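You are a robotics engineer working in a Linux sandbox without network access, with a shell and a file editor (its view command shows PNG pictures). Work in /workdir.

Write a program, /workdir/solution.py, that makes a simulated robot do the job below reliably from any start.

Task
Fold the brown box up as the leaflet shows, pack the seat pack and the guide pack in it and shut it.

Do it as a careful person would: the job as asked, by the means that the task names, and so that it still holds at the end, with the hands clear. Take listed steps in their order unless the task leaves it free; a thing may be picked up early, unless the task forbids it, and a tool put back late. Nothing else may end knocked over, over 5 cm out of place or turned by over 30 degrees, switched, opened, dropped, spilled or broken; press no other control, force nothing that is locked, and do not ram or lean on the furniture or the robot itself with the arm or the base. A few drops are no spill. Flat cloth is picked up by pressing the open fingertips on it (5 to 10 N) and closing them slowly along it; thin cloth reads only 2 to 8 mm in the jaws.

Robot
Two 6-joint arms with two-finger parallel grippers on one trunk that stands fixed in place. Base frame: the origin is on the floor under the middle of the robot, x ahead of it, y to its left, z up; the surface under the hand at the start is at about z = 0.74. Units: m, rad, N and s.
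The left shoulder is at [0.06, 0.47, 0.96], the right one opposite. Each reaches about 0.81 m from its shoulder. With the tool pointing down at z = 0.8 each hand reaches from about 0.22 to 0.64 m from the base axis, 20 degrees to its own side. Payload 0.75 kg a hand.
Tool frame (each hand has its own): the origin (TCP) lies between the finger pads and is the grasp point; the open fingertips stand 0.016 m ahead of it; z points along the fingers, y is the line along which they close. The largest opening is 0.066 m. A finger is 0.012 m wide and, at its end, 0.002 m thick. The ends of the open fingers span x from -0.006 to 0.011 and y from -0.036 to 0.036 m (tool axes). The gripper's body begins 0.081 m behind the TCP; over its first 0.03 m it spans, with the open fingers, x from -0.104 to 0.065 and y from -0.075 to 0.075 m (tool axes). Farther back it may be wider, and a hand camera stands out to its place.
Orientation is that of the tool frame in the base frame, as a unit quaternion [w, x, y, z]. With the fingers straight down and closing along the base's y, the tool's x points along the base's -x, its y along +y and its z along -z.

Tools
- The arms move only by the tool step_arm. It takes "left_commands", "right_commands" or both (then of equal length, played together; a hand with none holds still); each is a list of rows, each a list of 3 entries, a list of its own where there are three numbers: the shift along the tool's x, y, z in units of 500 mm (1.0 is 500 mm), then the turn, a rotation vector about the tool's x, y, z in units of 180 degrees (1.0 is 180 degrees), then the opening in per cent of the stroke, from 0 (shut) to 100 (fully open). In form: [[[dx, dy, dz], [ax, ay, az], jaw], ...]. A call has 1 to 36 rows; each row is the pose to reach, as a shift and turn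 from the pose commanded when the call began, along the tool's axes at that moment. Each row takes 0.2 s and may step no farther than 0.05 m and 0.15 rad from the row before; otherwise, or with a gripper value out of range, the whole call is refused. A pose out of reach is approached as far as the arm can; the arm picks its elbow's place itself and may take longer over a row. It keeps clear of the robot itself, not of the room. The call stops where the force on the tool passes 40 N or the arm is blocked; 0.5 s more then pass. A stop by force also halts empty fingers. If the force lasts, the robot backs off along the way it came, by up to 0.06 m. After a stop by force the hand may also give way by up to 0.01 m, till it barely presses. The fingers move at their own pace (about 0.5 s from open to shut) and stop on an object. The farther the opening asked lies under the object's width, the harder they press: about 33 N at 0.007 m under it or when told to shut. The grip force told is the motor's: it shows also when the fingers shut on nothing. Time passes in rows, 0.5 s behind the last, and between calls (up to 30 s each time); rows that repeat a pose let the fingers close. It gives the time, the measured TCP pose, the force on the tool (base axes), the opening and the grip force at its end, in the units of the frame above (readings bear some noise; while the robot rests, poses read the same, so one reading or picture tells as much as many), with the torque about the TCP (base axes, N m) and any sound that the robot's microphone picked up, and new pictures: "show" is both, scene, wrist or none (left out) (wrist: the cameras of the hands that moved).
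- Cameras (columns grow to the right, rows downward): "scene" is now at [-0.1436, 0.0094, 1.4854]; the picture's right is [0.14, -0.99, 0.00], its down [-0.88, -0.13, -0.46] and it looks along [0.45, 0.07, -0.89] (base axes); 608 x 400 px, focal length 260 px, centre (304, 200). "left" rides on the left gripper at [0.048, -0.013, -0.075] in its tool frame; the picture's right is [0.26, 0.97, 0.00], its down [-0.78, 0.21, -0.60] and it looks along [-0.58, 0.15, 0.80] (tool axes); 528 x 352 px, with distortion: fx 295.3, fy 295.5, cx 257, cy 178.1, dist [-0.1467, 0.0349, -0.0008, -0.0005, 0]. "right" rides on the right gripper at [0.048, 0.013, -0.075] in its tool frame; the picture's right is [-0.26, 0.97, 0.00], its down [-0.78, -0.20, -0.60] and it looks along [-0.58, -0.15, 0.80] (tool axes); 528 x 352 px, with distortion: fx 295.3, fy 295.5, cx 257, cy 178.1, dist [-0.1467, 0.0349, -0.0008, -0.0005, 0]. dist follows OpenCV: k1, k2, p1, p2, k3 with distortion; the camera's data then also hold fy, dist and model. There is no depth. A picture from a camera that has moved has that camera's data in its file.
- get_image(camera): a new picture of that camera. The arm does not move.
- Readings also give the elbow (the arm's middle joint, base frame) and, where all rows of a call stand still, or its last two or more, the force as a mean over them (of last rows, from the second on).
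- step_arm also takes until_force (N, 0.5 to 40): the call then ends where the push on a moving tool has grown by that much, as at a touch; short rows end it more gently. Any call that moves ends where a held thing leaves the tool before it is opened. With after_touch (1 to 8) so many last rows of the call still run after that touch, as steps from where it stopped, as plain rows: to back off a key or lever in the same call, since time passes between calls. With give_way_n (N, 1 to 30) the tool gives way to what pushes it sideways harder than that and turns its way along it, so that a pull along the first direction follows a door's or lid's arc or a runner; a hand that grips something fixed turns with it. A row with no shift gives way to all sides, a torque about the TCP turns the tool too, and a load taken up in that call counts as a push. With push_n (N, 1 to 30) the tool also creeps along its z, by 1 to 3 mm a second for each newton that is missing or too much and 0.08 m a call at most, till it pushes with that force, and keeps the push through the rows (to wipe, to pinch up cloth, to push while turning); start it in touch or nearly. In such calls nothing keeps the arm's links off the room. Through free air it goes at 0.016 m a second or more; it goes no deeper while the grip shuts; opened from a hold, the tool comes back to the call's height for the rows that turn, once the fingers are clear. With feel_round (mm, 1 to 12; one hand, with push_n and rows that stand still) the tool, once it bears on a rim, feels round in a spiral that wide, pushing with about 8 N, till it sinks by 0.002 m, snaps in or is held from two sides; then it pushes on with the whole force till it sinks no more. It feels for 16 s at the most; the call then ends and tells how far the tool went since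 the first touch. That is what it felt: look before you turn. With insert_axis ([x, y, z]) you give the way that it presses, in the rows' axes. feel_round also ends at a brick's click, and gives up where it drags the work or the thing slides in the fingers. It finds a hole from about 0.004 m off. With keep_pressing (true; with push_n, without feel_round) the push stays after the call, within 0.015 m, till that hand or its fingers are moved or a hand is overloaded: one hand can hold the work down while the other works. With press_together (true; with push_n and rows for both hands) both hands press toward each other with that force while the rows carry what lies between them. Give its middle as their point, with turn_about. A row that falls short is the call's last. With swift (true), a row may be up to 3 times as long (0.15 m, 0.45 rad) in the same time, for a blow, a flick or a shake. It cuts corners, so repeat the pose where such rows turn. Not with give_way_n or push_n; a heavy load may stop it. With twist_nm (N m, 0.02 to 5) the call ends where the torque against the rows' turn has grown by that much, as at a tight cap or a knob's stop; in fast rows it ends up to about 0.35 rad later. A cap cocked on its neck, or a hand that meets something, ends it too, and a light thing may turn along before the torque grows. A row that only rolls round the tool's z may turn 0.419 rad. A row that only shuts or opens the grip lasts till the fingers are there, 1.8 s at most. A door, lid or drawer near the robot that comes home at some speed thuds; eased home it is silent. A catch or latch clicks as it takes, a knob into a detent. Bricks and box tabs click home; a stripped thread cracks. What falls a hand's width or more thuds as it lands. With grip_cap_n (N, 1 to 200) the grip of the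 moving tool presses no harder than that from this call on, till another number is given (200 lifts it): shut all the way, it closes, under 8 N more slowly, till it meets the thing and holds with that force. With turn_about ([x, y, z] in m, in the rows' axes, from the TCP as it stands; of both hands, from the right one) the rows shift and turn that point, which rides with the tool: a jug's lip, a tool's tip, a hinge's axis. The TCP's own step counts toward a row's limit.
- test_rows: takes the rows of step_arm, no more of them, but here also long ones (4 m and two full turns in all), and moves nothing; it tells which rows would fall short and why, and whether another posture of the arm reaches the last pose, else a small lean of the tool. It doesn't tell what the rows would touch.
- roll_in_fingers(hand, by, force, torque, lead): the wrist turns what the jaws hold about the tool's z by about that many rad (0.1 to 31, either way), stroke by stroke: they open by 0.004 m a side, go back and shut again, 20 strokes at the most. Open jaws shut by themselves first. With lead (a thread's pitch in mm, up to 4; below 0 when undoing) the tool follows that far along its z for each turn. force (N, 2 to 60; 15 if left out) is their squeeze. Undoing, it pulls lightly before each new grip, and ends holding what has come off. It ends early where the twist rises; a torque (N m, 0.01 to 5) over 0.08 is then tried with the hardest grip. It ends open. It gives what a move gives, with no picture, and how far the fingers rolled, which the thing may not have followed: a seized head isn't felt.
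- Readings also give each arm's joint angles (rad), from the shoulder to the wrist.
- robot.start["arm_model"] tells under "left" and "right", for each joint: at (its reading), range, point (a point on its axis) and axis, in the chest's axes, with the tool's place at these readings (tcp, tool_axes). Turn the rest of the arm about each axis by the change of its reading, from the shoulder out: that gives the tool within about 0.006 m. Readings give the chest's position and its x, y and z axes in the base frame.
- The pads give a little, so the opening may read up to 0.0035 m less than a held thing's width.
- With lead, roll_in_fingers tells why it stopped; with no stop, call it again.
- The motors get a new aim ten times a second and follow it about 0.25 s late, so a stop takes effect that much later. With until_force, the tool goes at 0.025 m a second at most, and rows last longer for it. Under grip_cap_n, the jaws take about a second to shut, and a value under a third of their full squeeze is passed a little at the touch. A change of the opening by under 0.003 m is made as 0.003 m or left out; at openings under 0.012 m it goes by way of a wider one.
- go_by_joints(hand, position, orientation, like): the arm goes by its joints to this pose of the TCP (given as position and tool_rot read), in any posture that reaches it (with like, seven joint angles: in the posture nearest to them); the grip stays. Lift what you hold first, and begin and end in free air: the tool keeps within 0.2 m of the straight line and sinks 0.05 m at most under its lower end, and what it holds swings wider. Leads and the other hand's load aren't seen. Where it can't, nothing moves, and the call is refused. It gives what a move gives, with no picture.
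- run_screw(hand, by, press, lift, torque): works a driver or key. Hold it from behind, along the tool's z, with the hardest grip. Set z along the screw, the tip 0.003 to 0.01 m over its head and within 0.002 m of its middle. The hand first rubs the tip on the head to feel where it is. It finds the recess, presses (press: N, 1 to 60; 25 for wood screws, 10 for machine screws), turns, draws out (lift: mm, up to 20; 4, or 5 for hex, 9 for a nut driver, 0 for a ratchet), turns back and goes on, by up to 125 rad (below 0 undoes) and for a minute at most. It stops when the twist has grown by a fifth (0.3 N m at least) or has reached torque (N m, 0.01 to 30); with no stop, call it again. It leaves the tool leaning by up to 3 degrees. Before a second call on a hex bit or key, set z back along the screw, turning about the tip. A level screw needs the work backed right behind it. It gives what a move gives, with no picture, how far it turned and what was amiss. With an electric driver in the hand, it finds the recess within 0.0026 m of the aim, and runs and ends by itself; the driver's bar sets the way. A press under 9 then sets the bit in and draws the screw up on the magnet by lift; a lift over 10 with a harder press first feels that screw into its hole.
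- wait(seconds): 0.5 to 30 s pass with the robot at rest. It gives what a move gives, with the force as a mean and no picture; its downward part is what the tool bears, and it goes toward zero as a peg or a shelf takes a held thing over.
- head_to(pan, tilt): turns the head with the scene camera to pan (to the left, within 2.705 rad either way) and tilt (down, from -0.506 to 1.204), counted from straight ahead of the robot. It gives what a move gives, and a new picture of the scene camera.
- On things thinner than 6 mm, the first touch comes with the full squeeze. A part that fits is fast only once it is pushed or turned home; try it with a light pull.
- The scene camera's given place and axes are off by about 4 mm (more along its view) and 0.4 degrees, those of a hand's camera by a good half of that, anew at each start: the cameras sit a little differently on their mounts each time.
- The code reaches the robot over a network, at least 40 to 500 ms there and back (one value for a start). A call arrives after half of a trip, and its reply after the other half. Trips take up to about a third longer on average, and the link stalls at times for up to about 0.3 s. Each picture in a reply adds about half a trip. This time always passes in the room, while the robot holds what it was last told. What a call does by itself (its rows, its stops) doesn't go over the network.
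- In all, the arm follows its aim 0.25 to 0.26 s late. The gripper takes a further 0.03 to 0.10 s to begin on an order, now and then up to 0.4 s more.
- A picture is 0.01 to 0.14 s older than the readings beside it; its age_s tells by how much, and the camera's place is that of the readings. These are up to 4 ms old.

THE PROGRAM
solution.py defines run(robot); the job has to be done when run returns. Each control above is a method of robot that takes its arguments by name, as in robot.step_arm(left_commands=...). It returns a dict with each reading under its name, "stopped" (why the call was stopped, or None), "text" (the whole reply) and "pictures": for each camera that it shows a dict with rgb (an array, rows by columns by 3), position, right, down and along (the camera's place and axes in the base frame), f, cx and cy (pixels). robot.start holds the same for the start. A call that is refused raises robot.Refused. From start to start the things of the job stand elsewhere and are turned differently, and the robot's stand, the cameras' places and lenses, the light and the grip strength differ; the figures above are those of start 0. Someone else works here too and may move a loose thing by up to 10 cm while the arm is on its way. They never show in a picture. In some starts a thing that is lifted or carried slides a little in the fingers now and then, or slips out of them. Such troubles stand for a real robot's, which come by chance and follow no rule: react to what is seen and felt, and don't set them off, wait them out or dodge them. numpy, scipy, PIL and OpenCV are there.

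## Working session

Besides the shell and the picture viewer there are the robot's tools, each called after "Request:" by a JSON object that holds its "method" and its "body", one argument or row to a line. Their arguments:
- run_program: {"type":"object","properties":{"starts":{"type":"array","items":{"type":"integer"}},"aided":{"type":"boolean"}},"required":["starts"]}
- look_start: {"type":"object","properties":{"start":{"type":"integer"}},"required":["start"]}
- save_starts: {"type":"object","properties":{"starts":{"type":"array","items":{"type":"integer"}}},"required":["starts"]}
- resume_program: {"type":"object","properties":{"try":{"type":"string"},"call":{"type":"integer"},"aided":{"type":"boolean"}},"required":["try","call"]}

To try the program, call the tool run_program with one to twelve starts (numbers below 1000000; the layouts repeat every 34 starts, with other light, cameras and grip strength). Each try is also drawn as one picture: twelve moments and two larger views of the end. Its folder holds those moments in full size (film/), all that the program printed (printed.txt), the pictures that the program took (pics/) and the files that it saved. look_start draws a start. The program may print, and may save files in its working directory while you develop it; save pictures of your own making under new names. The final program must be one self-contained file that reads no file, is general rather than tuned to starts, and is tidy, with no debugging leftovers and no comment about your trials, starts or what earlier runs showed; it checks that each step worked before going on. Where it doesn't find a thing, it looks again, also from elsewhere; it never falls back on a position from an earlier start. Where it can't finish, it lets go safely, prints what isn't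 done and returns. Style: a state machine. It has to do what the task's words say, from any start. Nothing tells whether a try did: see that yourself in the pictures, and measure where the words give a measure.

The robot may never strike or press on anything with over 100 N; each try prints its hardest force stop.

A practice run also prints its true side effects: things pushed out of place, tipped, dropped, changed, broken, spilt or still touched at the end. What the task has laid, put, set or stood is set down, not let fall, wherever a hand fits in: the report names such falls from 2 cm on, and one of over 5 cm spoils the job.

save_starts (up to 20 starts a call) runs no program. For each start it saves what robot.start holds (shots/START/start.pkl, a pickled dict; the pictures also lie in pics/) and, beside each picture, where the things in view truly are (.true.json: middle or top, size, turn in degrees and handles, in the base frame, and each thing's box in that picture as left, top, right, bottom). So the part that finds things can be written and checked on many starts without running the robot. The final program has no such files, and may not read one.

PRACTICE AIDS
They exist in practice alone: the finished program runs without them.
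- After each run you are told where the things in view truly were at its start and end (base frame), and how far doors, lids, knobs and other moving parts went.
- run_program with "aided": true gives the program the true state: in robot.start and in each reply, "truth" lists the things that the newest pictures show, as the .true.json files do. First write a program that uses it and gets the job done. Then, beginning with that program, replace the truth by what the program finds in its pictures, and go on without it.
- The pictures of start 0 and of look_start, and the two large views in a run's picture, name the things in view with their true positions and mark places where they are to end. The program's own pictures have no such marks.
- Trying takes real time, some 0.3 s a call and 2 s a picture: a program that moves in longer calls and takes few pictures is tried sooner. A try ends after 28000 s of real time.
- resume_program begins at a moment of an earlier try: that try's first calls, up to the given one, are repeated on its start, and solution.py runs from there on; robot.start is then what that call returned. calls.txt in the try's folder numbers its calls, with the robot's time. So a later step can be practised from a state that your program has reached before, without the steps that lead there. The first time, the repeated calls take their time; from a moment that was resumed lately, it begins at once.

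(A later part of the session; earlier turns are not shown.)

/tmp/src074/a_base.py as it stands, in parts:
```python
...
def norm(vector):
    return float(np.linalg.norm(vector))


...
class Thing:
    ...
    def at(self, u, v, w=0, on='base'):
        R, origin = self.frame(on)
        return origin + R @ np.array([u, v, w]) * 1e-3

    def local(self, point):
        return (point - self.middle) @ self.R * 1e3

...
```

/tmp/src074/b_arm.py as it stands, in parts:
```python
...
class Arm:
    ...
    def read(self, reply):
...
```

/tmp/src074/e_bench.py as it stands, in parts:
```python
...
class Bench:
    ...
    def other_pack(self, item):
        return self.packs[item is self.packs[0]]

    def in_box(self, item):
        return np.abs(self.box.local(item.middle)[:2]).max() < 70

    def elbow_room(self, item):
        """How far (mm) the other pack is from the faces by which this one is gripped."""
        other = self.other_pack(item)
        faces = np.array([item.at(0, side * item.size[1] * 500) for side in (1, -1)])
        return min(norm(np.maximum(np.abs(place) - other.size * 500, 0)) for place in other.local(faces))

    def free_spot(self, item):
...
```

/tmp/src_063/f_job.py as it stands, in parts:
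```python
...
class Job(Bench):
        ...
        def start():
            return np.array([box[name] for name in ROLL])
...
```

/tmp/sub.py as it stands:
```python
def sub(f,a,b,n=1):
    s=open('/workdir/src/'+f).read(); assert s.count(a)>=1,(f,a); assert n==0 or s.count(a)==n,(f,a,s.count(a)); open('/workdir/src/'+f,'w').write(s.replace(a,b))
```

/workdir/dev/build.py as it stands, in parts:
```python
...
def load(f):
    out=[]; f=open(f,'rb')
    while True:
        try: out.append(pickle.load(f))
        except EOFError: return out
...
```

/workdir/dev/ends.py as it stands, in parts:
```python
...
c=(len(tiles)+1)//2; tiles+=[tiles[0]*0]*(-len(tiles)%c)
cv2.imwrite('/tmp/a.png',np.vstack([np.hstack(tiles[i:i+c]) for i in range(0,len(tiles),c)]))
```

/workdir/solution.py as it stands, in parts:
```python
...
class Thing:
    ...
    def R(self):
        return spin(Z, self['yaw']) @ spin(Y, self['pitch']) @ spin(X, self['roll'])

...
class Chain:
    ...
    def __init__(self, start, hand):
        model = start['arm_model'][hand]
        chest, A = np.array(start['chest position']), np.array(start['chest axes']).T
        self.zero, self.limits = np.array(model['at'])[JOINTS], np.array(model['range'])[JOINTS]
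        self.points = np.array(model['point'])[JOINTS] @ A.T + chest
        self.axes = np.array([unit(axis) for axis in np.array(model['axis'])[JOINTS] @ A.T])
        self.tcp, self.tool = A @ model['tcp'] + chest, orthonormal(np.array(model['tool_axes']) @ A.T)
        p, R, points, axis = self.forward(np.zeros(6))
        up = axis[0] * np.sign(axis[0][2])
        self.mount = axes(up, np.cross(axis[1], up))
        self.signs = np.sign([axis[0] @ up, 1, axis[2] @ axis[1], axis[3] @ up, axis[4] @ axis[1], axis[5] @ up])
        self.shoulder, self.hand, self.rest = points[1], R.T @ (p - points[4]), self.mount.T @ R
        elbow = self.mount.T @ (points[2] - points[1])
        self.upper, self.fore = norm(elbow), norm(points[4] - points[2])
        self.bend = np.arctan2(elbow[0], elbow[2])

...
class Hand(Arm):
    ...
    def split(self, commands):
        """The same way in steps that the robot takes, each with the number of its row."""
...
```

Request:
{"method": "resume_program", "body": {
  "try": "074_start27",
  "call": 484,
  "aided": true
}}

```text
start 27: the program ran to its end; ended at 1368 s after 14 calls; force stops 3, the hardest at 40 N; side effects: none; picture: runs/075_start27/film.png
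truly, at the start (base frame, m): brown box middle [0.478, -0.174, 0.741], turned 40.0 degrees; seat pack middle [0.342, 0.134, 0.752], turned -116.0 degrees; brown box inside top [0.477, -0.173, 0.743], turned 40.0 degrees; guide pack middle [0.477, 0.109, 0.75], turned -26.0 degrees; brown box left side middle [0.399, -0.24, 0.741], turned to 0.0 degrees (shut 90.0, open 0.0); brown box left back ear middle [0.34, -0.168, 0.741], turned to 0.0 degrees (shut 90.0, open 0.0); brown box back wall middle [0.419, -0.102, 0.741], turned to -0.0 degrees (shut 90.0, open 0.0); brown box left front ear middle [0.459, -0.313, 0.741], turned to -0.0 degrees (shut 90.0, open 0.0); brown box front wall middle [0.538, -0.246, 0.741], turned to -0.0 degrees (shut 90.0, open 0.0); brown box wall top middle [0.553, -0.265, 0.741], turned to -0.0 degrees (shut 90.0, open 0.0); brown box inner wall middle [0.569, -0.284, 0.741], turned to 0.0 degrees (shut 90.0, open 0.0); brown box right side middle [0.558, -0.109, 0.741], turned to 0.0 degrees (shut 90.0, open 0.0); brown box left lid wing middle [0.289, -0.092, 0.741], turned to 0.0 degrees (shut 90.0, open 0.0); brown box lid middle [0.363, -0.034, 0.741], turned to 0.0 degrees (shut 90.0, open 0.0); brown box lid flap middle [0.31, 0.03, 0.741], turned to 0.0 degrees (shut 90.0, open 0.0); brown box right back ear middle [0.499, -0.037, 0.741], turned to 0.0 degrees (shut 90.0, open 0.0)
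truly, at the end (base frame, m): brown box middle [0.373, 0.027, 0.741], turned 180.0 degrees; seat pack middle [0.342, 0.023, 0.755], turned -91.0 degrees; brown box inside top [0.373, 0.025, 0.743], turned 180.0 degrees; guide pack middle [0.405, 0.022, 0.753], turned -90.0 degrees; brown box wall top middle [0.373, 0.096, 0.784], turned to 90.8 degrees (shut 90.0, open 0.0); brown box back wall middle [0.373, -0.046, 0.763], turned to 87.0 degrees (shut 90.0, open 0.0); brown box front wall middle [0.373, 0.099, 0.763], turned to 89.3 degrees (shut 90.0, open 0.0); brown box inner wall middle [0.373, 0.092, 0.763], turned to 88.2 degrees (shut 90.0, open 0.0); brown box lid flap middle [0.373, 0.087, 0.769], turned to 87.0 degrees (shut 90.0, open 0.0); brown box lid middle [0.373, 0.02, 0.785], turned to 92.2 degrees (shut 90.0, open 0.0); brown box right lid wing middle [0.295, 0.023, 0.769], turned to 87.4 degrees (shut 90.0, open 0.0); brown box right side middle [0.291, 0.027, 0.763], turned to 89.5 degrees (shut 90.0, open 0.0); brown box left side middle [0.455, 0.027, 0.763], turned to 89.5 degrees (shut 90.0, open 0.0); leaflet middle [0.757, -0.232, 0.873], turned -83.0 degrees
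truly, parts that move: brown box left side turns from 90 (shut) to 0 (open) degrees: 0 at the start, 0 to 142.4 on the way, 89.5 at the end; brown box left back ear turns from 90 (shut) to 0 (open) degrees: 0 at the start, -18.3 to 147.2 on the way, 89.3 at the end; brown box back wall turns from 90 (shut) to 0 (open) degrees: -0 at the start, -1 to 90.6 on the way, 87 at the end; brown box left front ear turns from 90 (shut) to 0 (open) degrees: -0 at the start, -18.3 to 146.3 on the way, 89.5 at the end; brown box front wall turns from 90 (shut) to 0 (open) degrees: -0 at the start, -1.5 to 90.6 on the way, 89.3 at the end; brown box wall top turns from 90 (shut) to 0 (open) degrees: -0 at the start, -0.1 to 95.1 on the way, 90.8 at the end; brown box inner wall turns from 90 (shut) to 0 (open) degrees: 0 at the start, 0 to 123.3 on the way, 88.2 at the end; brown box right side turns from 90 (shut) to 0 (open) degrees: 0 at the start, 0 to 143.9 on the way, 89.5 at the end
0 87.0 92.2 90.8
30 87.0 92.2 90.8
60 87.0 92.2 90.8
90 87.0 92.2 90.8
120 87.0 92.2 90.8
150 87.0 92.2 90.8
180 87.0 92.2 90.8
```

```bash
cd /workdir && cp /tmp/solution_074.py solution.py
```

```text
(no output)
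```

```bash
cd /workdir && cmp solution.py runs/074_start24/solution.py && cat > dev/recov.py <<'EOF'
"""recov.py RUN...: scene pictures before and after each recovery of an unaided try"""
import sys,glob,json,cv2,numpy as np
tiles=[]
def crop(f):
    j=json.load(open(f[:-4]+'.json')); R=np.array([j[k] for k in('right','down','along')]); s=R@(np.array([.40,.08,.76])-j['position']); u,v=(j['f']*s[:2]/s[2]+[j['cx'],j['cy']]).astype(int)
    im=cv2.copyMakeBorder(cv2.imread(f),99,99,99,99,0); t=cv2.resize(im[v+99-60:v+99+45,u+99-100:u+99+100],None,fx=1.5,fy=1.5,interpolation=cv2.INTER_CUBIC); cv2.putText(t,f.split('start')[1].replace('/pics/',' ')[:-10],(3,16),0,.5,(0,0,255),2); return t
for a in sys.argv[1:]:
    F=sorted(glob.glob('/workdir/runs/%s/pics/*.png'%a)); C=''.join(f.split('_')[-1][0] for f in F)
    import re
    for m in re.finditer('slr(?=s(ls|s)l|sl?s)',C):
        if a.endswith('31') and m.start()>120: continue
        before=[i for i in range(m.start()) if C[i]=='s'][-3:]
        print(a,F[m.start()][-13:],C[max(m.start()-8,0):m.start()],C[m.start():m.start()+12])
EOF
python3 dev/recov.py 074_start{24,27,28,31,32,33,29}
```

```text
074_start24 253_scene.png rsrssrsl slrslslrsrsl
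074_start24 298_scene.png lrsrslsr slrslslsrslr
074_start24 324_scene.png lrslslsr slrslsrslrsr
074_start24 367_scene.png rsrslrsr slrslsslslsl
074_start24 399_scene.png lslslssl slrslslslssl
074_start27 307_scene.png rsrssrsl slrslslrsrsl
074_start27 352_scene.png lrsrslsr slrslslsrslr
074_start27 378_scene.png lrslslsr slrslsrslrsr
074_start27 421_scene.png rsrslrsr slrslsslslrs
074_start27 438_scene.png slrslssl slrslslslssl
074_start28 063_scene.png srsrsssl slrslslsssls
074_start28 286_scene.png rsrssrsl slrslslrsrsl
074_start28 331_scene.png lrsrslsr slrslslsrslr
074_start28 358_scene.png lrslslsr slrslsrslrsr
074_start28 401_scene.png rsrslrsr slrslsslslsl
074_start31 247_scene.png rsrssrsl slrslslrsrsl
074_start31 298_scene.png lrsrslsr slrslslsrslr
074_start31 324_scene.png lrslslsr slrslsrslrsr
074_start32 264_scene.png rsrssrsl slrslslrsrsl
074_start32 310_scene.png lrsrslsr slrslslsrslr
074_start32 336_scene.png lrslslsr slrslsrslrsr
074_start32 379_scene.png rsrslrsr slrslsslslsl
074_start32 411_scene.png lslslssl slrslslslssl
074_start33 241_scene.png rsrssrsl slrslslrsrsl
074_start33 286_scene.png lrsrslsr slrslslsrslr
074_start33 314_scene.png lrslslsr slrslsrslrsr
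074_start33 357_scene.png rsrslrsr slrslsslslrs
074_start33 375_scene.png slrslssl slrslslslssl
074_start29 232_scene.png rsrssrsl slrslslrsrsl
074_start29 278_scene.png lrsrslsr slrslslsrslr
074_start29 305_scene.png lrslslsr slrslsrslrsr
074_start29 348_scene.png rsrslrsr slrslsslslsl
```

```bash
cd /workdir && python3 - <<'EOF'
src=open('dev/recov.py').read(); exec(src[:src.index('for a in sys')])
F=sorted(glob.glob('/workdir/runs/074_start31/pics/*.png')); C=''.join(f.split('_')[-1][0] for f in F); i=C.index('slr'); n31=int(F[i].split('/')[-1][:3]); print(n31,C[:i+8])
cols=[]
for s,n in ((24,399),(27,438),(28,63),(31,n31),(32,411),(33,375)):
    F=sorted(glob.glob('/workdir/runs/074_start%d/pics/*_scene.png'%s)); k=[int(f.split('/')[-1][:3]) for f in F].index(n)
    cols.append(np.hstack([crop(f) for f in F[k-2:k+1]]))
cv2.imwrite('/tmp/a.png',np.hstack([np.vstack(cols[:3]),np.vstack(cols[3:])]))
EOF
```

```text
144 lrssssslslslslslslslsrsrsrsrsrsrsrsssrsrsrsrsrsrsrsrsrsrsrsrsrslrsrssr
```

View /tmp/a.png

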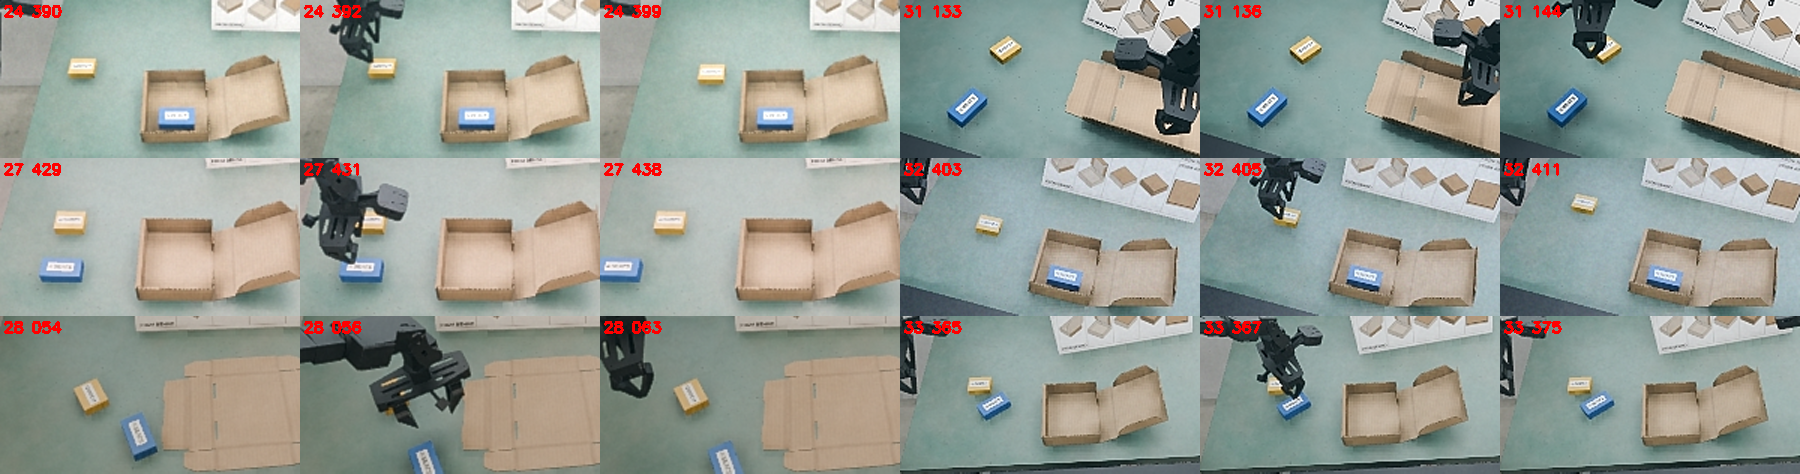

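```bash
cd /workdir && cat > /tmp/e.py <<'EOF'
exec(open('/workdir/dev/sub.py').read())
sub('e_bench.py','''        """How far (mm) the other pack is from the faces by which this one is gripped."""
        other = self.other_pack(item)
        faces = np.array([item.at(0, side * item.size[1] * 500) for side in (1, -1)])
        return min(norm(np.maximum(np.abs(place) - other.size * 500, 0)) for place in other.local(faces))
''','''        """How far (mm) the faces by which a pack is gripped are from the other pack and the box's outside."""
        others = [self.other_pack(item)] + ([] if self.in_box(item) else [self.box])
        faces = np.array([item.at(0, side * item.size[1] * 500) for side in (1, -1)])
        return min(norm(np.maximum(np.abs(place) - other.size * 500, 0)[:2])
                   for other in others for place in other.local(faces))
''')
EOF
python3 /tmp/e.py; python3 dev/dry2.py 5 -v | tail -2 | cut -c1-150; python3 dev/build.py
```

```text
5 shut 126s l room 0.64 q5 0.62 far 0.403; r room 0.25 q5 0.56 far 0.552; {}
time 960 calls 232 pics 157
built
```

Request:
{"method": "run_program", "body": {
  "starts": [102,103,104,105,106,107,108,109,110,111,112,113],
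  "aided": true
}}

```text
start 102: the program ran to its end; ended at 1090 s after 405 calls; force stops 1, the hardest at 40 N; side effects: none; picture: runs/076_start102/film.png
truly, at the start (base frame, m): brown box middle [0.401, -0.208, 0.741], turned 135.0 degrees; seat pack middle [0.349, 0.057, 0.752], turned -95.0 degrees; brown box inside top [0.4, -0.209, 0.743], turned 135.0 degrees; guide pack middle [0.487, 0.136, 0.75], turned -49.0 degrees; brown box left back ear middle [0.409, -0.346, 0.741], turned to 0.0 degrees (shut 90.0, open 0.0); brown box left side middle [0.474, -0.281, 0.741], turned to 0.0 degrees (shut 90.0, open 0.0); brown box left lid wing middle [0.337, -0.404, 0.741], turned to 0.0 degrees (shut 90.0, open 0.0); brown box back wall middle [0.335, -0.274, 0.741], turned to -0.0 degrees (shut 90.0, open 0.0); brown box lid middle [0.273, -0.336, 0.741], turned to 0.0 degrees (shut 90.0, open 0.0); brown box left front ear middle [0.542, -0.213, 0.741], turned to -0.0 degrees (shut 90.0, open 0.0); brown box front wall middle [0.467, -0.142, 0.741], turned to -0.0 degrees (shut 90.0, open 0.0); brown box lid flap middle [0.214, -0.395, 0.741], turned to 0.0 degrees (shut 90.0, open 0.0); brown box right front ear middle [0.396, -0.068, 0.741], turned to -0.0 degrees (shut 90.0, open 0.0); brown box wall top middle [0.485, -0.124, 0.741], turned to -0.0 degrees (shut 90.0, open 0.0); brown box right back ear middle [0.263, -0.2, 0.741], turned to 0.0 degrees (shut 90.0, open 0.0); brown box right side middle [0.329, -0.135, 0.741], turned to 0.0 degrees (shut 90.0, open 0.0)
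truly, at the end (base frame, m): brown box inside top [0.365, 0.021, 0.743], turned 179.0 degrees; brown box wall top middle [0.367, 0.091, 0.785], turned to 89.5 degrees (shut 90.0, open 0.0); brown box front wall middle [0.367, 0.094, 0.763], turned to 89.3 degrees (shut 90.0, open 0.0); brown box back wall middle [0.364, -0.049, 0.763], turned to 90.5 degrees (shut 90.0, open 0.0); brown box inner wall middle [0.367, 0.087, 0.763], turned to 89.5 degrees (shut 90.0, open 0.0); brown box lid middle [0.365, 0.018, 0.781], turned to 92.4 degrees (shut 90.0, open 0.0); brown box right lid wing middle [0.288, 0.021, 0.765], turned to 87.5 degrees (shut 90.0, open 0.0); brown box right side middle [0.284, 0.024, 0.763], turned to 89.5 degrees (shut 90.0, open 0.0); brown box left side middle [0.447, 0.021, 0.763], turned to 89.5 degrees (shut 90.0, open 0.0); leaflet middle [0.713, -0.147, 0.873], turned -84.0 degrees
truly, parts that move: brown box left back ear turns from 90 (shut) to 0 (open) degrees: 0 at the start, -23.4 to 146.6 on the way, 89.9 at the end; brown box left side turns from 90 (shut) to 0 (open) degrees: 0 at the start, 0 to 144.3 on the way, 89.5 at the end; brown box left lid wing turns from 90 (shut) to 0 (open) degrees: 0 at the start, 0 to 145.3 on the way, 87.5 at the end; brown box back wall turns from 90 (shut) to 0 (open) degrees: -0 at the start, -0.9 to 90.6 on the way, 90.5 at the end; brown box lid turns from 90 (shut) to 0 (open) degrees: 0 at the start, -3.1 to 93.2 on the way, 92.4 at the end; brown box left front ear turns from 90 (shut) to 0 (open) degrees: -0 at the start, -23.4 to 146.7 on the way, 89.5 at the end; brown box front wall turns from 90 (shut) to 0 (open) degrees: -0 at the start, -3.9 to 91 on the way, 89.3 at the end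; brown box lid flap turns from 90 (shut) to 0 (open) degrees: 0 at the start, -14 to 132.7 on the way, 87.9 at the end

start 103: the program ran to its end; ended at 1028 s after 403 calls; force stops 0; side effects: none; picture: runs/076_start103/film.png
truly, at the start (base frame, m): brown box middle [0.374, -0.203, 0.741], turned 160.0 degrees; seat pack middle [0.329, 0.154, 0.752], turned 145.0 degrees; brown box inside top [0.374, -0.205, 0.743], turned 160.0 degrees; guide pack middle [0.454, 0.147, 0.75], turned 72.0 degrees; brown box left back ear middle [0.44, -0.325, 0.741], turned to 0.0 degrees (shut 90.0, open 0.0); brown box left lid wing middle [0.4, -0.408, 0.741], turned to 0.0 degrees (shut 90.0, open 0.0); brown box left side middle [0.471, -0.238, 0.741], turned to 0.0 degrees (shut 90.0, open 0.0); brown box back wall middle [0.343, -0.291, 0.741], turned to -0.0 degrees (shut 90.0, open 0.0); brown box lid middle [0.314, -0.374, 0.741], turned to 0.0 degrees (shut 90.0, open 0.0); brown box left front ear middle [0.503, -0.148, 0.741], turned to -0.0 degrees (shut 90.0, open 0.0); brown box right front ear middle [0.309, -0.079, 0.741], turned to -0.0 degrees (shut 90.0, open 0.0); brown box lid flap middle [0.286, -0.453, 0.741], turned to 0.0 degrees (shut 90.0, open 0.0); brown box front wall middle [0.406, -0.115, 0.741], turned to -0.0 degrees (shut 90.0, open 0.0); leaflet middle [0.69, -0.135, 0.873], turned -105.0 degrees; brown box right back ear middle [0.246, -0.256, 0.741], turned to 0.0 degrees (shut 90.0, open 0.0); brown box inner wall middle [0.422, -0.069, 0.741], turned to 0.0 degrees (shut 90.0, open 0.0)
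truly, at the end (base frame, m): brown box wall top middle [0.374, 0.101, 0.785], turned to 90.5 degrees (shut 90.0, open 0.0); brown box front wall middle [0.374, 0.104, 0.763], turned to 89.3 degrees (shut 90.0, open 0.0); brown box back wall middle [0.374, -0.041, 0.763], turned to 87.0 degrees (shut 90.0, open 0.0); brown box inner wall middle [0.374, 0.097, 0.763], turned to 88.6 degrees (shut 90.0, open 0.0); brown box lid flap middle [0.374, 0.092, 0.769], turned to 86.8 degrees (shut 90.0, open 0.0); brown box lid middle [0.374, 0.025, 0.785], turned to 92.5 degrees (shut 90.0, open 0.0); brown box right lid wing middle [0.296, 0.028, 0.769], turned to 87.4 degrees (shut 90.0, open 0.0); brown box right side middle [0.292, 0.032, 0.763], turned to 89.5 degrees (shut 90.0, open 0.0); brown box left side middle [0.456, 0.032, 0.763], turned to 89.5 degrees (shut 90.0, open 0.0); leaflet middle [0.69, -0.135, 0.873], turned -105.0 degrees
truly, parts that move: brown box left back ear turns from 90 (shut) to 0 (open) degrees: 0 at the start, -21.3 to 146.2 on the way, 86.9 at the end; brown box left lid wing turns from 90 (shut) to 0 (open) degrees: 0 at the start, -0.1 to 145 on the way, 87.4 at the end; brown box left side turns from 90 (shut) to 0 (open) degrees: 0 at the start, 0 to 143.5 on the way, 89.5 at the end; brown box back wall turns from 90 (shut) to 0 (open) degrees: -0 at the start, -1.2 to 90.6 on the way, 87 at the end; brown box lid turns from 90 (shut) to 0 (open) degrees: 0 at the start, -3.2 to 93.7 on the way, 92.5 at the end; brown box left front ear turns from 90 (shut) to 0 (open) degrees: -0 at the start, -21.3 to 146.3 on the way, 89.5 at the end; brown box right front ear turns from 90 (shut) to 0 (open) degrees: -0 at the start, -14.7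 to 146.4 on the way, 89.5 at the end; brown box lid flap turns from 90 (shut) to 0 (open) degrees: 0 at the start, -13.4 to 133.2 on the way, 86.8 at the end

start 104: the program ran to its end; ended at 1139 s after 417 calls; force stops 1, the hardest at 40 N; side effects: none; picture: runs/076_start104/film.png
truly, at the start (base frame, m): brown box middle [0.449, -0.182, 0.741], turned -137.0 degrees; seat pack middle [0.362, 0.152, 0.752], turned 99.0 degrees; brown box inside top [0.451, -0.184, 0.743], turned -137.0 degrees; guide pack middle [0.477, 0.201, 0.75], turned -59.0 degrees; brown box right side middle [0.374, -0.253, 0.741], turned to 0.0 degrees (shut 90.0, open 0.0); brown box right front ear middle [0.309, -0.183, 0.741], turned to -0.0 degrees (shut 90.0, open 0.0); brown box front wall middle [0.386, -0.114, 0.741], turned to -0.0 degrees (shut 90.0, open 0.0); brown box wall top middle [0.369, -0.096, 0.741], turned to -0.0 degrees (shut 90.0, open 0.0); brown box inner wall middle [0.352, -0.078, 0.741], turned to 0.0 degrees (shut 90.0, open 0.0); brown box right back ear middle [0.438, -0.32, 0.741], turned to 0.0 degrees (shut 90.0, open 0.0); brown box back wall middle [0.513, -0.25, 0.741], turned to -0.0 degrees (shut 90.0, open 0.0); brown box left side middle [0.525, -0.112, 0.741], turned to 0.0 degrees (shut 90.0, open 0.0); brown box left front ear middle [0.46, -0.042, 0.741], turned to -0.0 degrees (shut 90.0, open 0.0); brown box left back ear middle [0.588, -0.18, 0.741], turned to 0.0 degrees (shut 90.0, open 0.0); brown box right lid wing middle [0.507, -0.38, 0.741], turned to 0.0 degrees (shut 90.0, open 0.0); brown box lid middle [0.573, -0.315, 0.741], turned to 0.0 degrees (shut 90.0, open 0.0)
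truly, at the end (base frame, m): brown box inside top [0.371, 0.025, 0.743], turned 180.0 degrees; brown box wall top middle [0.372, 0.095, 0.784], turned to 91.1 degrees (shut 90.0, open 0.0); brown box front wall middle [0.372, 0.099, 0.763], turned to 89.3 degrees (shut 90.0, open 0.0); brown box back wall middle [0.371, -0.045, 0.763], turned to 89.7 degrees (shut 90.0, open 0.0); brown box inner wall middle [0.372, 0.092, 0.763], turned to 87.9 degrees (shut 90.0, open 0.0); brown box lid middle [0.371, 0.022, 0.781], turned to 93.1 degrees (shut 90.0, open 0.0); brown box right side middle [0.29, 0.028, 0.763], turned to 89.5 degrees (shut 90.0, open 0.0); brown box left side middle [0.453, 0.026, 0.763], turned to 89.5 degrees (shut 90.0, open 0.0); leaflet middle [0.745, -0.137, 0.873], turned -74.0 degrees
truly, parts that move: brown box right side turns from 90 (shut) to 0 (open) degrees: 0 at the start, 0 to 142.5 on the way, 89.5 at the end; brown box right front ear turns from 90 (shut) to 0 (open) degrees: -0 at the start, -18.4 to 146.4 on the way, 89.5 at the end; brown box front wall turns from 90 (shut) to 0 (open) degrees: -0 at the start, -5.4 to 90.9 on the way, 89.3 at the end; brown box wall top turns from 90 (shut) to 0 (open) degrees: -0 at the start, -0.1 to 95.1 on the way, 91.1 at the end; brown box inner wall turns from 90 (shut) to 0 (open) degrees: 0 at the start, 0 to 121.7 on the way, 87.9 at the end; brown box right back ear turns from 90 (shut) to 0 (open) degrees: 0 at the start, -6.5 to 147.1 on the way, 89.5 at the end; brown box back wall turns from 90 (shut) to 0 (open) degrees: -0 at the start, -0.9 to 90.6 on the way, 89.7 at the end; brown box left side turns from 90 (shut) to 0 (open) degrees: 0 at the start, 0 to 143.2 on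 the way, 89.5 at the end

start 105: the program ran to its end; ended at 993 s after 388 calls; force stops 0; side effects: none; picture: runs/076_start105/film.png
truly, at the start (base frame, m): brown box middle [0.443, -0.014, 0.741], turned 176.0 degrees; seat pack middle [0.349, 0.261, 0.752], turned 51.0 degrees; brown box inside top [0.443, -0.016, 0.743], turned 176.0 degrees; guide pack middle [0.518, 0.207, 0.75], turned 54.0 degrees; brown box right side middle [0.34, -0.007, 0.741], turned to 0.0 degrees (shut 90.0, open 0.0); brown box right back ear middle [0.334, -0.1, 0.741], turned to 0.0 degrees (shut 90.0, open 0.0); brown box right front ear middle [0.347, 0.088, 0.741], turned to -0.0 degrees (shut 90.0, open 0.0); brown box inner wall middle [0.453, 0.128, 0.741], turned to 0.0 degrees (shut 90.0, open 0.0); brown box back wall middle [0.437, -0.108, 0.741], turned to -0.0 degrees (shut 90.0, open 0.0); brown box wall top middle [0.451, 0.103, 0.741], turned to -0.0 degrees (shut 90.0, open 0.0); brown box front wall middle [0.449, 0.079, 0.741], turned to -0.0 degrees (shut 90.0, open 0.0); brown box right lid wing middle [0.337, -0.192, 0.741], turned to 0.0 degrees (shut 90.0, open 0.0); brown box lid middle [0.43, -0.195, 0.741], turned to 0.0 degrees (shut 90.0, open 0.0); brown box left side middle [0.546, -0.022, 0.741], turned to 0.0 degrees (shut 90.0, open 0.0); brown box left back ear middle [0.539, -0.114, 0.741], turned to 0.0 degrees (shut 90.0, open 0.0); brown box left front ear middle [0.552, 0.074, 0.741], turned to -0.0 degrees (shut 90.0, open 0.0)
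truly, at the end (base frame, m): brown box inside top [0.373, 0.03, 0.743], turned 180.0 degrees; brown box wall top middle [0.373, 0.1, 0.785], turned to 90.1 degrees (shut 90.0, open 0.0); brown box front wall middle [0.373, 0.103, 0.763], turned to 89.3 degrees (shut 90.0, open 0.0); brown box back wall middle [0.373, -0.04, 0.763], turned to 89.8 degrees (shut 90.0, open 0.0); brown box inner wall middle [0.373, 0.096, 0.763], turned to 89.0 degrees (shut 90.0, open 0.0); brown box lid middle [0.373, 0.026, 0.781], turned to 93.1 degrees (shut 90.0, open 0.0); brown box right side middle [0.291, 0.031, 0.763], turned to 89.6 degrees (shut 90.0, open 0.0); brown box left side middle [0.454, 0.031, 0.763], turned to 89.6 degrees (shut 90.0, open 0.0); leaflet middle [0.736, -0.153, 0.873], turned -100.0 degrees
truly, parts that move: brown box right side turns from 90 (shut) to 0 (open) degrees: 0 at the start, 0 to 142.3 on the way, 89.6 at the end; brown box right back ear turns from 90 (shut) to 0 (open) degrees: 0 at the start, -17.9 to 146.4 on the way, 86.8 at the end; brown box right front ear turns from 90 (shut) to 0 (open) degrees: -0 at the start, -17.9 to 146.3 on the way, 89.5 at the end; brown box inner wall turns from 90 (shut) to 0 (open) degrees: 0 at the start, 0 to 121 on the way, 89 at the end; brown box back wall turns from 90 (shut) to 0 (open) degrees: -0 at the start, -0.9 to 90.6 on the way, 89.8 at the end; brown box wall top turns from 90 (shut) to 0 (open) degrees: -0 at the start, -0.1 to 94 on the way, 90.1 at the end; brown box front wall turns from 90 (shut) to 0 (open) degrees: -0 at the start, -6.4 to 90.6 on the way, 89.3 at the end; brown box right lid wing turns from 90 (shut) to 0 (open) degrees: 0 at the start, -0.4 to 144.6 on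 the way, 87.5 at the end

start 106: the program ran to its end; ended at 1159 s after 379 calls; force stops 2, the hardest at 40 N; side effects: none; picture: runs/076_start106/film.png
truly, at the start (base frame, m): brown box middle [0.433, -0.099, 0.741], turned 179.0 degrees; seat pack middle [0.3, 0.23, 0.752], turned 161.0 degrees; brown box inside top [0.433, -0.101, 0.743], turned 179.0 degrees; guide pack middle [0.477, 0.254, 0.75], turned 167.0 degrees; brown box right side middle [0.33, -0.098, 0.741], turned to 0.0 degrees (shut 90.0, open 0.0); brown box right back ear middle [0.328, -0.19, 0.741], turned to 0.0 degrees (shut 90.0, open 0.0); brown box back wall middle [0.431, -0.193, 0.741], turned to -0.0 degrees (shut 90.0, open 0.0); brown box right front ear middle [0.331, -0.003, 0.741], turned to -0.0 degrees (shut 90.0, open 0.0); brown box right lid wing middle [0.337, -0.282, 0.741], turned to 0.0 degrees (shut 90.0, open 0.0); brown box front wall middle [0.434, -0.006, 0.741], turned to -0.0 degrees (shut 90.0, open 0.0); brown box wall top middle [0.435, 0.019, 0.741], turned to -0.0 degrees (shut 90.0, open 0.0); brown box lid middle [0.43, -0.281, 0.741], turned to 0.0 degrees (shut 90.0, open 0.0); brown box inner wall middle [0.435, 0.043, 0.741], turned to 0.0 degrees (shut 90.0, open 0.0); brown box left side middle [0.536, -0.101, 0.741], turned to 0.0 degrees (shut 90.0, open 0.0); brown box left back ear middle [0.534, -0.194, 0.741], turned to 0.0 degrees (shut 90.0, open 0.0); brown box left front ear middle [0.537, -0.006, 0.741], turned to -0.0 degrees (shut 90.0, open 0.0)
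truly, at the end (base frame, m): brown box inside top [0.368, 0.027, 0.743], turned 180.0 degrees; brown box wall top middle [0.368, 0.098, 0.785], turned to 90.2 degrees (shut 90.0, open 0.0); brown box back wall middle [0.368, -0.043, 0.763], turned to 89.7 degrees (shut 90.0, open 0.0); brown box front wall middle [0.368, 0.101, 0.763], turned to 89.3 degrees (shut 90.0, open 0.0); brown box inner wall middle [0.368, 0.094, 0.763], turned to 88.8 degrees (shut 90.0, open 0.0); brown box lid middle [0.368, 0.024, 0.782], turned to 92.9 degrees (shut 90.0, open 0.0); brown box right side middle [0.287, 0.029, 0.763], turned to 89.6 degrees (shut 90.0, open 0.0); brown box left side middle [0.45, 0.029, 0.763], turned to 89.6 degrees (shut 90.0, open 0.0)
truly, parts that move: brown box right side turns from 90 (shut) to 0 (open) degrees: 0 at the start, 0 to 143.5 on the way, 89.6 at the end; brown box right back ear turns from 90 (shut) to 0 (open) degrees: 0 at the start, -21.2 to 146.8 on the way, 89.5 at the end; brown box back wall turns from 90 (shut) to 0 (open) degrees: -0 at the start, -0.9 to 90.7 on the way, 89.7 at the end; brown box right front ear turns from 90 (shut) to 0 (open) degrees: -0 at the start, -21.3 to 145.9 on the way, 89.5 at the end; brown box right lid wing turns from 90 (shut) to 0 (open) degrees: 0 at the start, 0 to 144.7 on the way, 87.5 at the end; brown box front wall turns from 90 (shut) to 0 (open) degrees: -0 at the start, -3.7 to 90.7 on the way, 89.3 at the end; brown box wall top turns from 90 (shut) to 0 (open) degrees: -0 at the start, -0.1 to 94.5 on the way, 90.2 at the end; brown box lid turns from 90 (shut) to 0 (open) degrees: 0 at the start, -3.1 to 92.9 on the way, 92.9 at the end

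start 107: the program ran to its end; ended at 1044 s after 417 calls; force stops 4, the hardest at 40 N; side effects: none; picture: runs/076_start107/film.png
truly, at the start (base frame, m): brown box middle [0.421, -0.208, 0.741], turned -165.0 degrees; seat pack middle [0.367, 0.179, 0.752], turned -103.0 degrees; brown box inside top [0.421, -0.21, 0.743], turned -165.0 degrees; guide pack middle [0.537, 0.199, 0.75], turned -17.0 degrees; brown box right front ear middle [0.297, -0.142, 0.741], turned to -0.0 degrees (shut 90.0, open 0.0); brown box front wall middle [0.397, -0.118, 0.741], turned to -0.0 degrees (shut 90.0, open 0.0); brown box right side middle [0.321, -0.234, 0.741], turned to 0.0 degrees (shut 90.0, open 0.0); brown box wall top middle [0.391, -0.094, 0.741], turned to -0.0 degrees (shut 90.0, open 0.0); brown box inner wall middle [0.385, -0.07, 0.741], turned to 0.0 degrees (shut 90.0, open 0.0); brown box right back ear middle [0.345, -0.324, 0.741], turned to 0.0 degrees (shut 90.0, open 0.0); brown box left front ear middle [0.496, -0.09, 0.741], turned to -0.0 degrees (shut 90.0, open 0.0); brown box back wall middle [0.444, -0.298, 0.741], turned to -0.0 degrees (shut 90.0, open 0.0); brown box left side middle [0.521, -0.182, 0.741], turned to 0.0 degrees (shut 90.0, open 0.0); brown box left back ear middle [0.544, -0.272, 0.741], turned to 0.0 degrees (shut 90.0, open 0.0); brown box right lid wing middle [0.377, -0.41, 0.741], turned to 0.0 degrees (shut 90.0, open 0.0); brown box lid middle [0.467, -0.383, 0.741], turned to 0.0 degrees (shut 90.0, open 0.0)
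truly, at the end (base frame, m): brown box inside top [0.373, 0.025, 0.743], turned 179.0 degrees; brown box wall top middle [0.373, 0.095, 0.784], turned to 91.0 degrees (shut 90.0, open 0.0); brown box front wall middle [0.373, 0.098, 0.763], turned to 89.3 degrees (shut 90.0, open 0.0); brown box back wall middle [0.372, -0.045, 0.763], turned to 89.3 degrees (shut 90.0, open 0.0); brown box inner wall middle [0.373, 0.091, 0.763], turned to 88.1 degrees (shut 90.0, open 0.0); brown box lid middle [0.373, 0.021, 0.781], turned to 93.3 degrees (shut 90.0, open 0.0); brown box right lid wing middle [0.295, 0.024, 0.765], turned to 87.5 degrees (shut 90.0, open 0.0); brown box right side middle [0.291, 0.027, 0.763], turned to 89.5 degrees (shut 90.0, open 0.0); brown box left side middle [0.454, 0.026, 0.763], turned to 89.5 degrees (shut 90.0, open 0.0); leaflet middle [0.747, -0.167, 0.873], turned -90.0 degrees
truly, parts that move: brown box right front ear turns from 90 (shut) to 0 (open) degrees: -0 at the start, -19.8 to 146.9 on the way, 89.5 at the end; brown box front wall turns from 90 (shut) to 0 (open) degrees: -0 at the start, -4.4 to 92 on the way, 89.3 at the end; brown box right side turns from 90 (shut) to 0 (open) degrees: 0 at the start, 0 to 143 on the way, 89.5 at the end; brown box wall top turns from 90 (shut) to 0 (open) degrees: -0 at the start, -0.1 to 94.9 on the way, 91 at the end; brown box inner wall turns from 90 (shut) to 0 (open) degrees: 0 at the start, 0 to 128.4 on the way, 88.1 at the end; brown box right back ear turns from 90 (shut) to 0 (open) degrees: 0 at the start, -8.6 to 145.8 on the way, 89.5 at the end; brown box left front ear turns from 90 (shut) to 0 (open) degrees: -0 at the start, -17.3 to 145.3 on the way, 89.5 at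 the end; brown box back wall turns from 90 (shut) to 0 (open) degrees: -0 at the start, -0.9 to 90.7 on the way, 89.3 at the end

start 108: the program ran to its end; ended at 1031 s after 411 calls; force stops 2, the hardest at 40 N; side effects: none; picture: runs/076_start108/film.png
truly, at the start (base frame, m): brown box middle [0.425, -0.033, 0.741], turned -150.0 degrees; seat pack middle [0.401, 0.2, 0.752], turned -104.0 degrees; brown box inside top [0.426, -0.034, 0.743], turned -150.0 degrees; guide pack middle [0.525, 0.198, 0.75], turned -83.0 degrees; brown box right side middle [0.336, -0.085, 0.741], turned to 0.0 degrees (shut 90.0, open 0.0); brown box right back ear middle [0.383, -0.165, 0.741], turned to 0.0 degrees (shut 90.0, open 0.0); brown box right front ear middle [0.288, -0.003, 0.741], turned to -0.0 degrees (shut 90.0, open 0.0); brown box back wall middle [0.473, -0.113, 0.741], turned to -0.0 degrees (shut 90.0, open 0.0); brown box front wall middle [0.378, 0.048, 0.741], turned to -0.0 degrees (shut 90.0, open 0.0); brown box wall top middle [0.366, 0.069, 0.741], turned to -0.0 degrees (shut 90.0, open 0.0); brown box right lid wing middle [0.438, -0.239, 0.741], turned to 0.0 degrees (shut 90.0, open 0.0); brown box inner wall middle [0.353, 0.09, 0.741], turned to 0.0 degrees (shut 90.0, open 0.0); brown box lid middle [0.517, -0.189, 0.741], turned to 0.0 degrees (shut 90.0, open 0.0); brown box left side middle [0.514, 0.019, 0.741], turned to 0.0 degrees (shut 90.0, open 0.0); brown box left back ear middle [0.561, -0.061, 0.741], turned to 0.0 degrees (shut 90.0, open 0.0); brown box left front ear middle [0.466, 0.102, 0.741], turned to -0.0 degrees (shut 90.0, open 0.0)
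truly, at the end (base frame, m): brown box inside top [0.371, 0.024, 0.743], turned 180.0 degrees; brown box wall top middle [0.371, 0.094, 0.784], turned to 91.6 degrees (shut 90.0, open 0.0); brown box front wall middle [0.371, 0.098, 0.763], turned to 89.3 degrees (shut 90.0, open 0.0); brown box back wall middle [0.371, -0.046, 0.763], turned to 88.7 degrees (shut 90.0, open 0.0); brown box inner wall middle [0.371, 0.091, 0.763], turned to 87.4 degrees (shut 90.0, open 0.0); brown box lid flap middle [0.371, 0.087, 0.765], turned to 87.5 degrees (shut 90.0, open 0.0); brown box lid middle [0.371, 0.02, 0.783], turned to 92.3 degrees (shut 90.0, open 0.0); brown box right lid wing middle [0.293, 0.023, 0.767], turned to 87.4 degrees (shut 90.0, open 0.0); brown box right side middle [0.289, 0.026, 0.763], turned to 89.4 degrees (shut 90.0, open 0.0); brown box left side middle [0.452, 0.026, 0.763], turned to 89.4 degrees (shut 90.0, open 0.0)
truly, parts that move: brown box right side turns from 90 (shut) to 0 (open) degrees: 0 at the start, 0 to 142.3 on the way, 89.4 at the end; brown box right back ear turns from 90 (shut) to 0 (open) degrees: 0 at the start, -17.9 to 146.6 on the way, 89.4 at the end; brown box right front ear turns from 90 (shut) to 0 (open) degrees: -0 at the start, -17.9 to 145.8 on the way, 89.5 at the end; brown box back wall turns from 90 (shut) to 0 (open) degrees: -0 at the start, -0.9 to 90.6 on the way, 88.7 at the end; brown box front wall turns from 90 (shut) to 0 (open) degrees: -0 at the start, -3.4 to 90.7 on the way, 89.3 at the end; brown box wall top turns from 90 (shut) to 0 (open) degrees: -0 at the start, -0.1 to 95.1 on the way, 91.6 at the end; brown box right lid wing turns from 90 (shut) to 0 (open) degrees: 0 at the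 start, -0.2 to 144.8 on the way, 87.4 at the end; brown box inner wall turns from 90 (shut) to 0 (open) degrees: 0 at the start, 0 to 122.3 on the way, 87.4 at the end

start 109: the program ran to its end; ended at 1140 s after 463 calls; force stops 3, the hardest at 40 N; side effects: none; picture: runs/076_start109/film.png
truly, at the start (base frame, m): brown box middle [0.513, -0.123, 0.741], turned -169.0 degrees; seat pack middle [0.326, 0.078, 0.752], turned -121.0 degrees; brown box inside top [0.514, -0.124, 0.743], turned -169.0 degrees; guide pack middle [0.505, 0.135, 0.75], turned 63.0 degrees; brown box right side middle [0.412, -0.142, 0.741], turned to 0.0 degrees (shut 90.0, open 0.0); brown box right front ear middle [0.394, -0.048, 0.741], turned to -0.0 degrees (shut 90.0, open 0.0); brown box right back ear middle [0.429, -0.233, 0.741], turned to 0.0 degrees (shut 90.0, open 0.0); brown box inner wall middle [0.487, 0.018, 0.741], turned to 0.0 degrees (shut 90.0, open 0.0); brown box wall top middle [0.491, -0.007, 0.741], turned to -0.0 degrees (shut 90.0, open 0.0); brown box front wall middle [0.496, -0.031, 0.741], turned to -0.0 degrees (shut 90.0, open 0.0); brown box right lid wing middle [0.456, -0.321, 0.741], turned to 0.0 degrees (shut 90.0, open 0.0); brown box back wall middle [0.531, -0.214, 0.741], turned to -0.0 degrees (shut 90.0, open 0.0); brown box lid middle [0.547, -0.301, 0.741], turned to 0.0 degrees (shut 90.0, open 0.0); brown box left side middle [0.615, -0.104, 0.741], turned to 0.0 degrees (shut 90.0, open 0.0); brown box left front ear middle [0.597, -0.01, 0.741], turned to -0.0 degrees (shut 90.0, open 0.0); brown box left back ear middle [0.632, -0.195, 0.741], turned to 0.0 degrees (shut 90.0, open 0.0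)
truly, at the end (base frame, m): brown box inside top [0.37, 0.029, 0.743], turned 179.0 degrees; brown box wall top middle [0.371, 0.099, 0.784], turned to 90.9 degrees (shut 90.0, open 0.0); brown box back wall middle [0.37, -0.041, 0.763], turned to 90.5 degrees (shut 90.0, open 0.0); brown box front wall middle [0.371, 0.102, 0.763], turned to 89.3 degrees (shut 90.0, open 0.0); brown box inner wall middle [0.371, 0.095, 0.763], turned to 88.2 degrees (shut 90.0, open 0.0); brown box lid middle [0.37, 0.026, 0.781], turned to 92.3 degrees (shut 90.0, open 0.0); brown box right lid wing middle [0.293, 0.028, 0.765], turned to 87.5 degrees (shut 90.0, open 0.0); brown box right side middle [0.289, 0.031, 0.763], turned to 89.6 degrees (shut 90.0, open 0.0); brown box left side middle [0.452, 0.029, 0.763], turned to 89.6 degrees (shut 90.0, open 0.0)
truly, parts that move: brown box right side turns from 90 (shut) to 0 (open) degrees: 0 at the start, -0.2 to 143.8 on the way, 89.6 at the end; brown box right front ear turns from 90 (shut) to 0 (open) degrees: -0 at the start, -22.1 to 145.3 on the way, 89.5 at the end; brown box right back ear turns from 90 (shut) to 0 (open) degrees: 0 at the start, -22.1 to 146.6 on the way, 89.9 at the end; brown box inner wall turns from 90 (shut) to 0 (open) degrees: 0 at the start, 0 to 122.5 on the way, 88.2 at the end; brown box wall top turns from 90 (shut) to 0 (open) degrees: -0 at the start, -0.1 to 94.8 on the way, 90.9 at the end; brown box front wall turns from 90 (shut) to 0 (open) degrees: -0 at the start, -3.5 to 90.9 on the way, 89.3 at the end; brown box right lid wing turns from 90 (shut) to 0 (open) degrees: 0 at the start, -1 to 145 on the way, 87.5 at the end; brown box back wall turns from 90 (shut) to 0 (open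) degrees: -0 at the start, -0.8 to 90.7 on the way, 90.5 at the end

start 110: the program ran to its end; ended at 1037 s after 410 calls; force stops 1, the hardest at 40 N; side effects: none; picture: runs/076_start110/film.png
truly, at the start (base frame, m): brown box middle [0.382, -0.108, 0.741], turned -166.0 degrees; seat pack middle [0.336, 0.194, 0.752], turned 141.0 degrees; brown box inside top [0.383, -0.11, 0.743], turned -166.0 degrees; guide pack middle [0.473, 0.167, 0.75], turned 153.0 degrees; brown box right side middle [0.282, -0.132, 0.741], turned to 0.0 degrees (shut 90.0, open 0.0); brown box right back ear middle [0.304, -0.222, 0.741], turned to 0.0 degrees (shut 90.0, open 0.0); brown box inner wall middle [0.348, 0.031, 0.741], turned to 0.0 degrees (shut 90.0, open 0.0); brown box back wall middle [0.404, -0.198, 0.741], turned to -0.0 degrees (shut 90.0, open 0.0); brown box wall top middle [0.354, 0.007, 0.741], turned to -0.0 degrees (shut 90.0, open 0.0); brown box right front ear middle [0.259, -0.04, 0.741], turned to -0.0 degrees (shut 90.0, open 0.0); brown box left front ear middle [0.459, 0.009, 0.741], turned to -0.0 degrees (shut 90.0, open 0.0); brown box front wall middle [0.36, -0.017, 0.741], turned to -0.0 degrees (shut 90.0, open 0.0); brown box right lid wing middle [0.335, -0.309, 0.741], turned to 0.0 degrees (shut 90.0, open 0.0); brown box lid middle [0.425, -0.284, 0.741], turned to 0.0 degrees (shut 90.0, open 0.0); brown box left side middle [0.482, -0.083, 0.741], turned to 0.0 degrees (shut 90.0, open 0.0); brown box left back ear middle [0.504, -0.173, 0.741], turned to 0.0 degrees (shut 90.0, open 0.0)
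truly, at the end (base frame, m): brown box inside top [0.369, 0.027, 0.743], turned -179.0 degrees; brown box wall top middle [0.369, 0.097, 0.784], turned to 91.3 degrees (shut 90.0, open 0.0); brown box front wall middle [0.369, 0.1, 0.763], turned to 89.3 degrees (shut 90.0, open 0.0); brown box back wall middle [0.37, -0.043, 0.763], turned to 89.3 degrees (shut 90.0, open 0.0); brown box inner wall middle [0.369, 0.093, 0.763], turned to 87.7 degrees (shut 90.0, open 0.0); brown box lid middle [0.37, 0.023, 0.782], turned to 92.7 degrees (shut 90.0, open 0.0); brown box right lid wing middle [0.292, 0.024, 0.766], turned to 87.5 degrees (shut 90.0, open 0.0); brown box right side middle [0.288, 0.028, 0.763], turned to 89.5 degrees (shut 90.0, open 0.0); brown box left side middle [0.451, 0.029, 0.763], turned to 89.5 degrees (shut 90.0, open 0.0); leaflet middle [0.726, -0.2, 0.873], turned -85.0 degrees
truly, parts that move: brown box right side turns from 90 (shut) to 0 (open) degrees: 0 at the start, 0 to 143.5 on the way, 89.5 at the end; brown box right back ear turns from 90 (shut) to 0 (open) degrees: 0 at the start, -21.3 to 146.2 on the way, 89.5 at the end; brown box inner wall turns from 90 (shut) to 0 (open) degrees: 0 at the start, 0 to 123.4 on the way, 87.7 at the end; brown box back wall turns from 90 (shut) to 0 (open) degrees: -0 at the start, -0.9 to 90.6 on the way, 89.3 at the end; brown box wall top turns from 90 (shut) to 0 (open) degrees: -0 at the start, -0.1 to 95 on the way, 91.3 at the end; brown box right front ear turns from 90 (shut) to 0 (open) degrees: -0 at the start, -21.3 to 146.6 on the way, 89.5 at the end; brown box left front ear turns from 90 (shut) to 0 (open) degrees: -0 at the start, -17.6 to 146.4 on the way, 89.5 at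 the end; brown box front wall turns from 90 (shut) to 0 (open) degrees: -0 at the start, -2.6 to 90.9 on the way, 89.3 at the end

start 111: the program ran to its end; ended at 1071 s after 400 calls; force stops 1, the hardest at 40 N; side effects: none; picture: runs/076_start111/film.png
truly, at the start (base frame, m): brown box middle [0.434, -0.109, 0.741], turned 152.0 degrees; seat pack middle [0.33, 0.197, 0.752], turned 105.0 degrees; brown box inside top [0.434, -0.11, 0.743], turned 152.0 degrees; guide pack middle [0.417, 0.146, 0.75], turned 106.0 degrees; brown box right back ear middle [0.3, -0.143, 0.741], turned to 0.0 degrees (shut 90.0, open 0.0); brown box right side middle [0.343, -0.061, 0.741], turned to 0.0 degrees (shut 90.0, open 0.0); brown box back wall middle [0.391, -0.192, 0.741], turned to -0.0 degrees (shut 90.0, open 0.0); brown box right front ear middle [0.387, 0.023, 0.741], turned to -0.0 degrees (shut 90.0, open 0.0); brown box right lid wing middle [0.267, -0.229, 0.741], turned to 0.0 degrees (shut 90.0, open 0.0); brown box lid middle [0.351, -0.27, 0.741], turned to 0.0 degrees (shut 90.0, open 0.0); brown box left back ear middle [0.483, -0.238, 0.741], turned to 0.0 degrees (shut 90.0, open 0.0); brown box front wall middle [0.478, -0.026, 0.741], turned to -0.0 degrees (shut 90.0, open 0.0); brown box inner wall middle [0.5, 0.018, 0.741], turned to 0.0 degrees (shut 90.0, open 0.0); brown box wall top middle [0.489, -0.004, 0.741], turned to -0.0 degrees (shut 90.0, open 0.0); brown box left side middle [0.526, -0.156, 0.741], turned to 0.0 degrees (shut 90.0, open 0.0); brown box left lid wing middle [0.432, -0.315, 0.741], turned to 0.0 degrees (shut 90.0, open 0.0)
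truly, at the end (base frame, m): brown box inside top [0.372, 0.028, 0.743], turned -180.0 degrees; brown box wall top middle [0.372, 0.098, 0.784], turned to 90.8 degrees (shut 90.0, open 0.0); brown box back wall middle [0.372, -0.042, 0.763], turned to 88.6 degrees (shut 90.0, open 0.0); brown box front wall middle [0.372, 0.101, 0.763], turned to 89.3 degrees (shut 90.0, open 0.0); brown box inner wall middle [0.372, 0.094, 0.763], turned to 88.3 degrees (shut 90.0, open 0.0); brown box lid middle [0.372, 0.024, 0.781], turned to 94.2 degrees (shut 90.0, open 0.0); brown box right lid wing middle [0.294, 0.025, 0.765], turned to 87.5 degrees (shut 90.0, open 0.0); brown box right side middle [0.29, 0.03, 0.763], turned to 89.6 degrees (shut 90.0, open 0.0); brown box left side middle [0.454, 0.03, 0.763], turned to 89.5 degrees (shut 90.0, open 0.0); leaflet middle [0.711, -0.221, 0.873], turned -86.0 degrees
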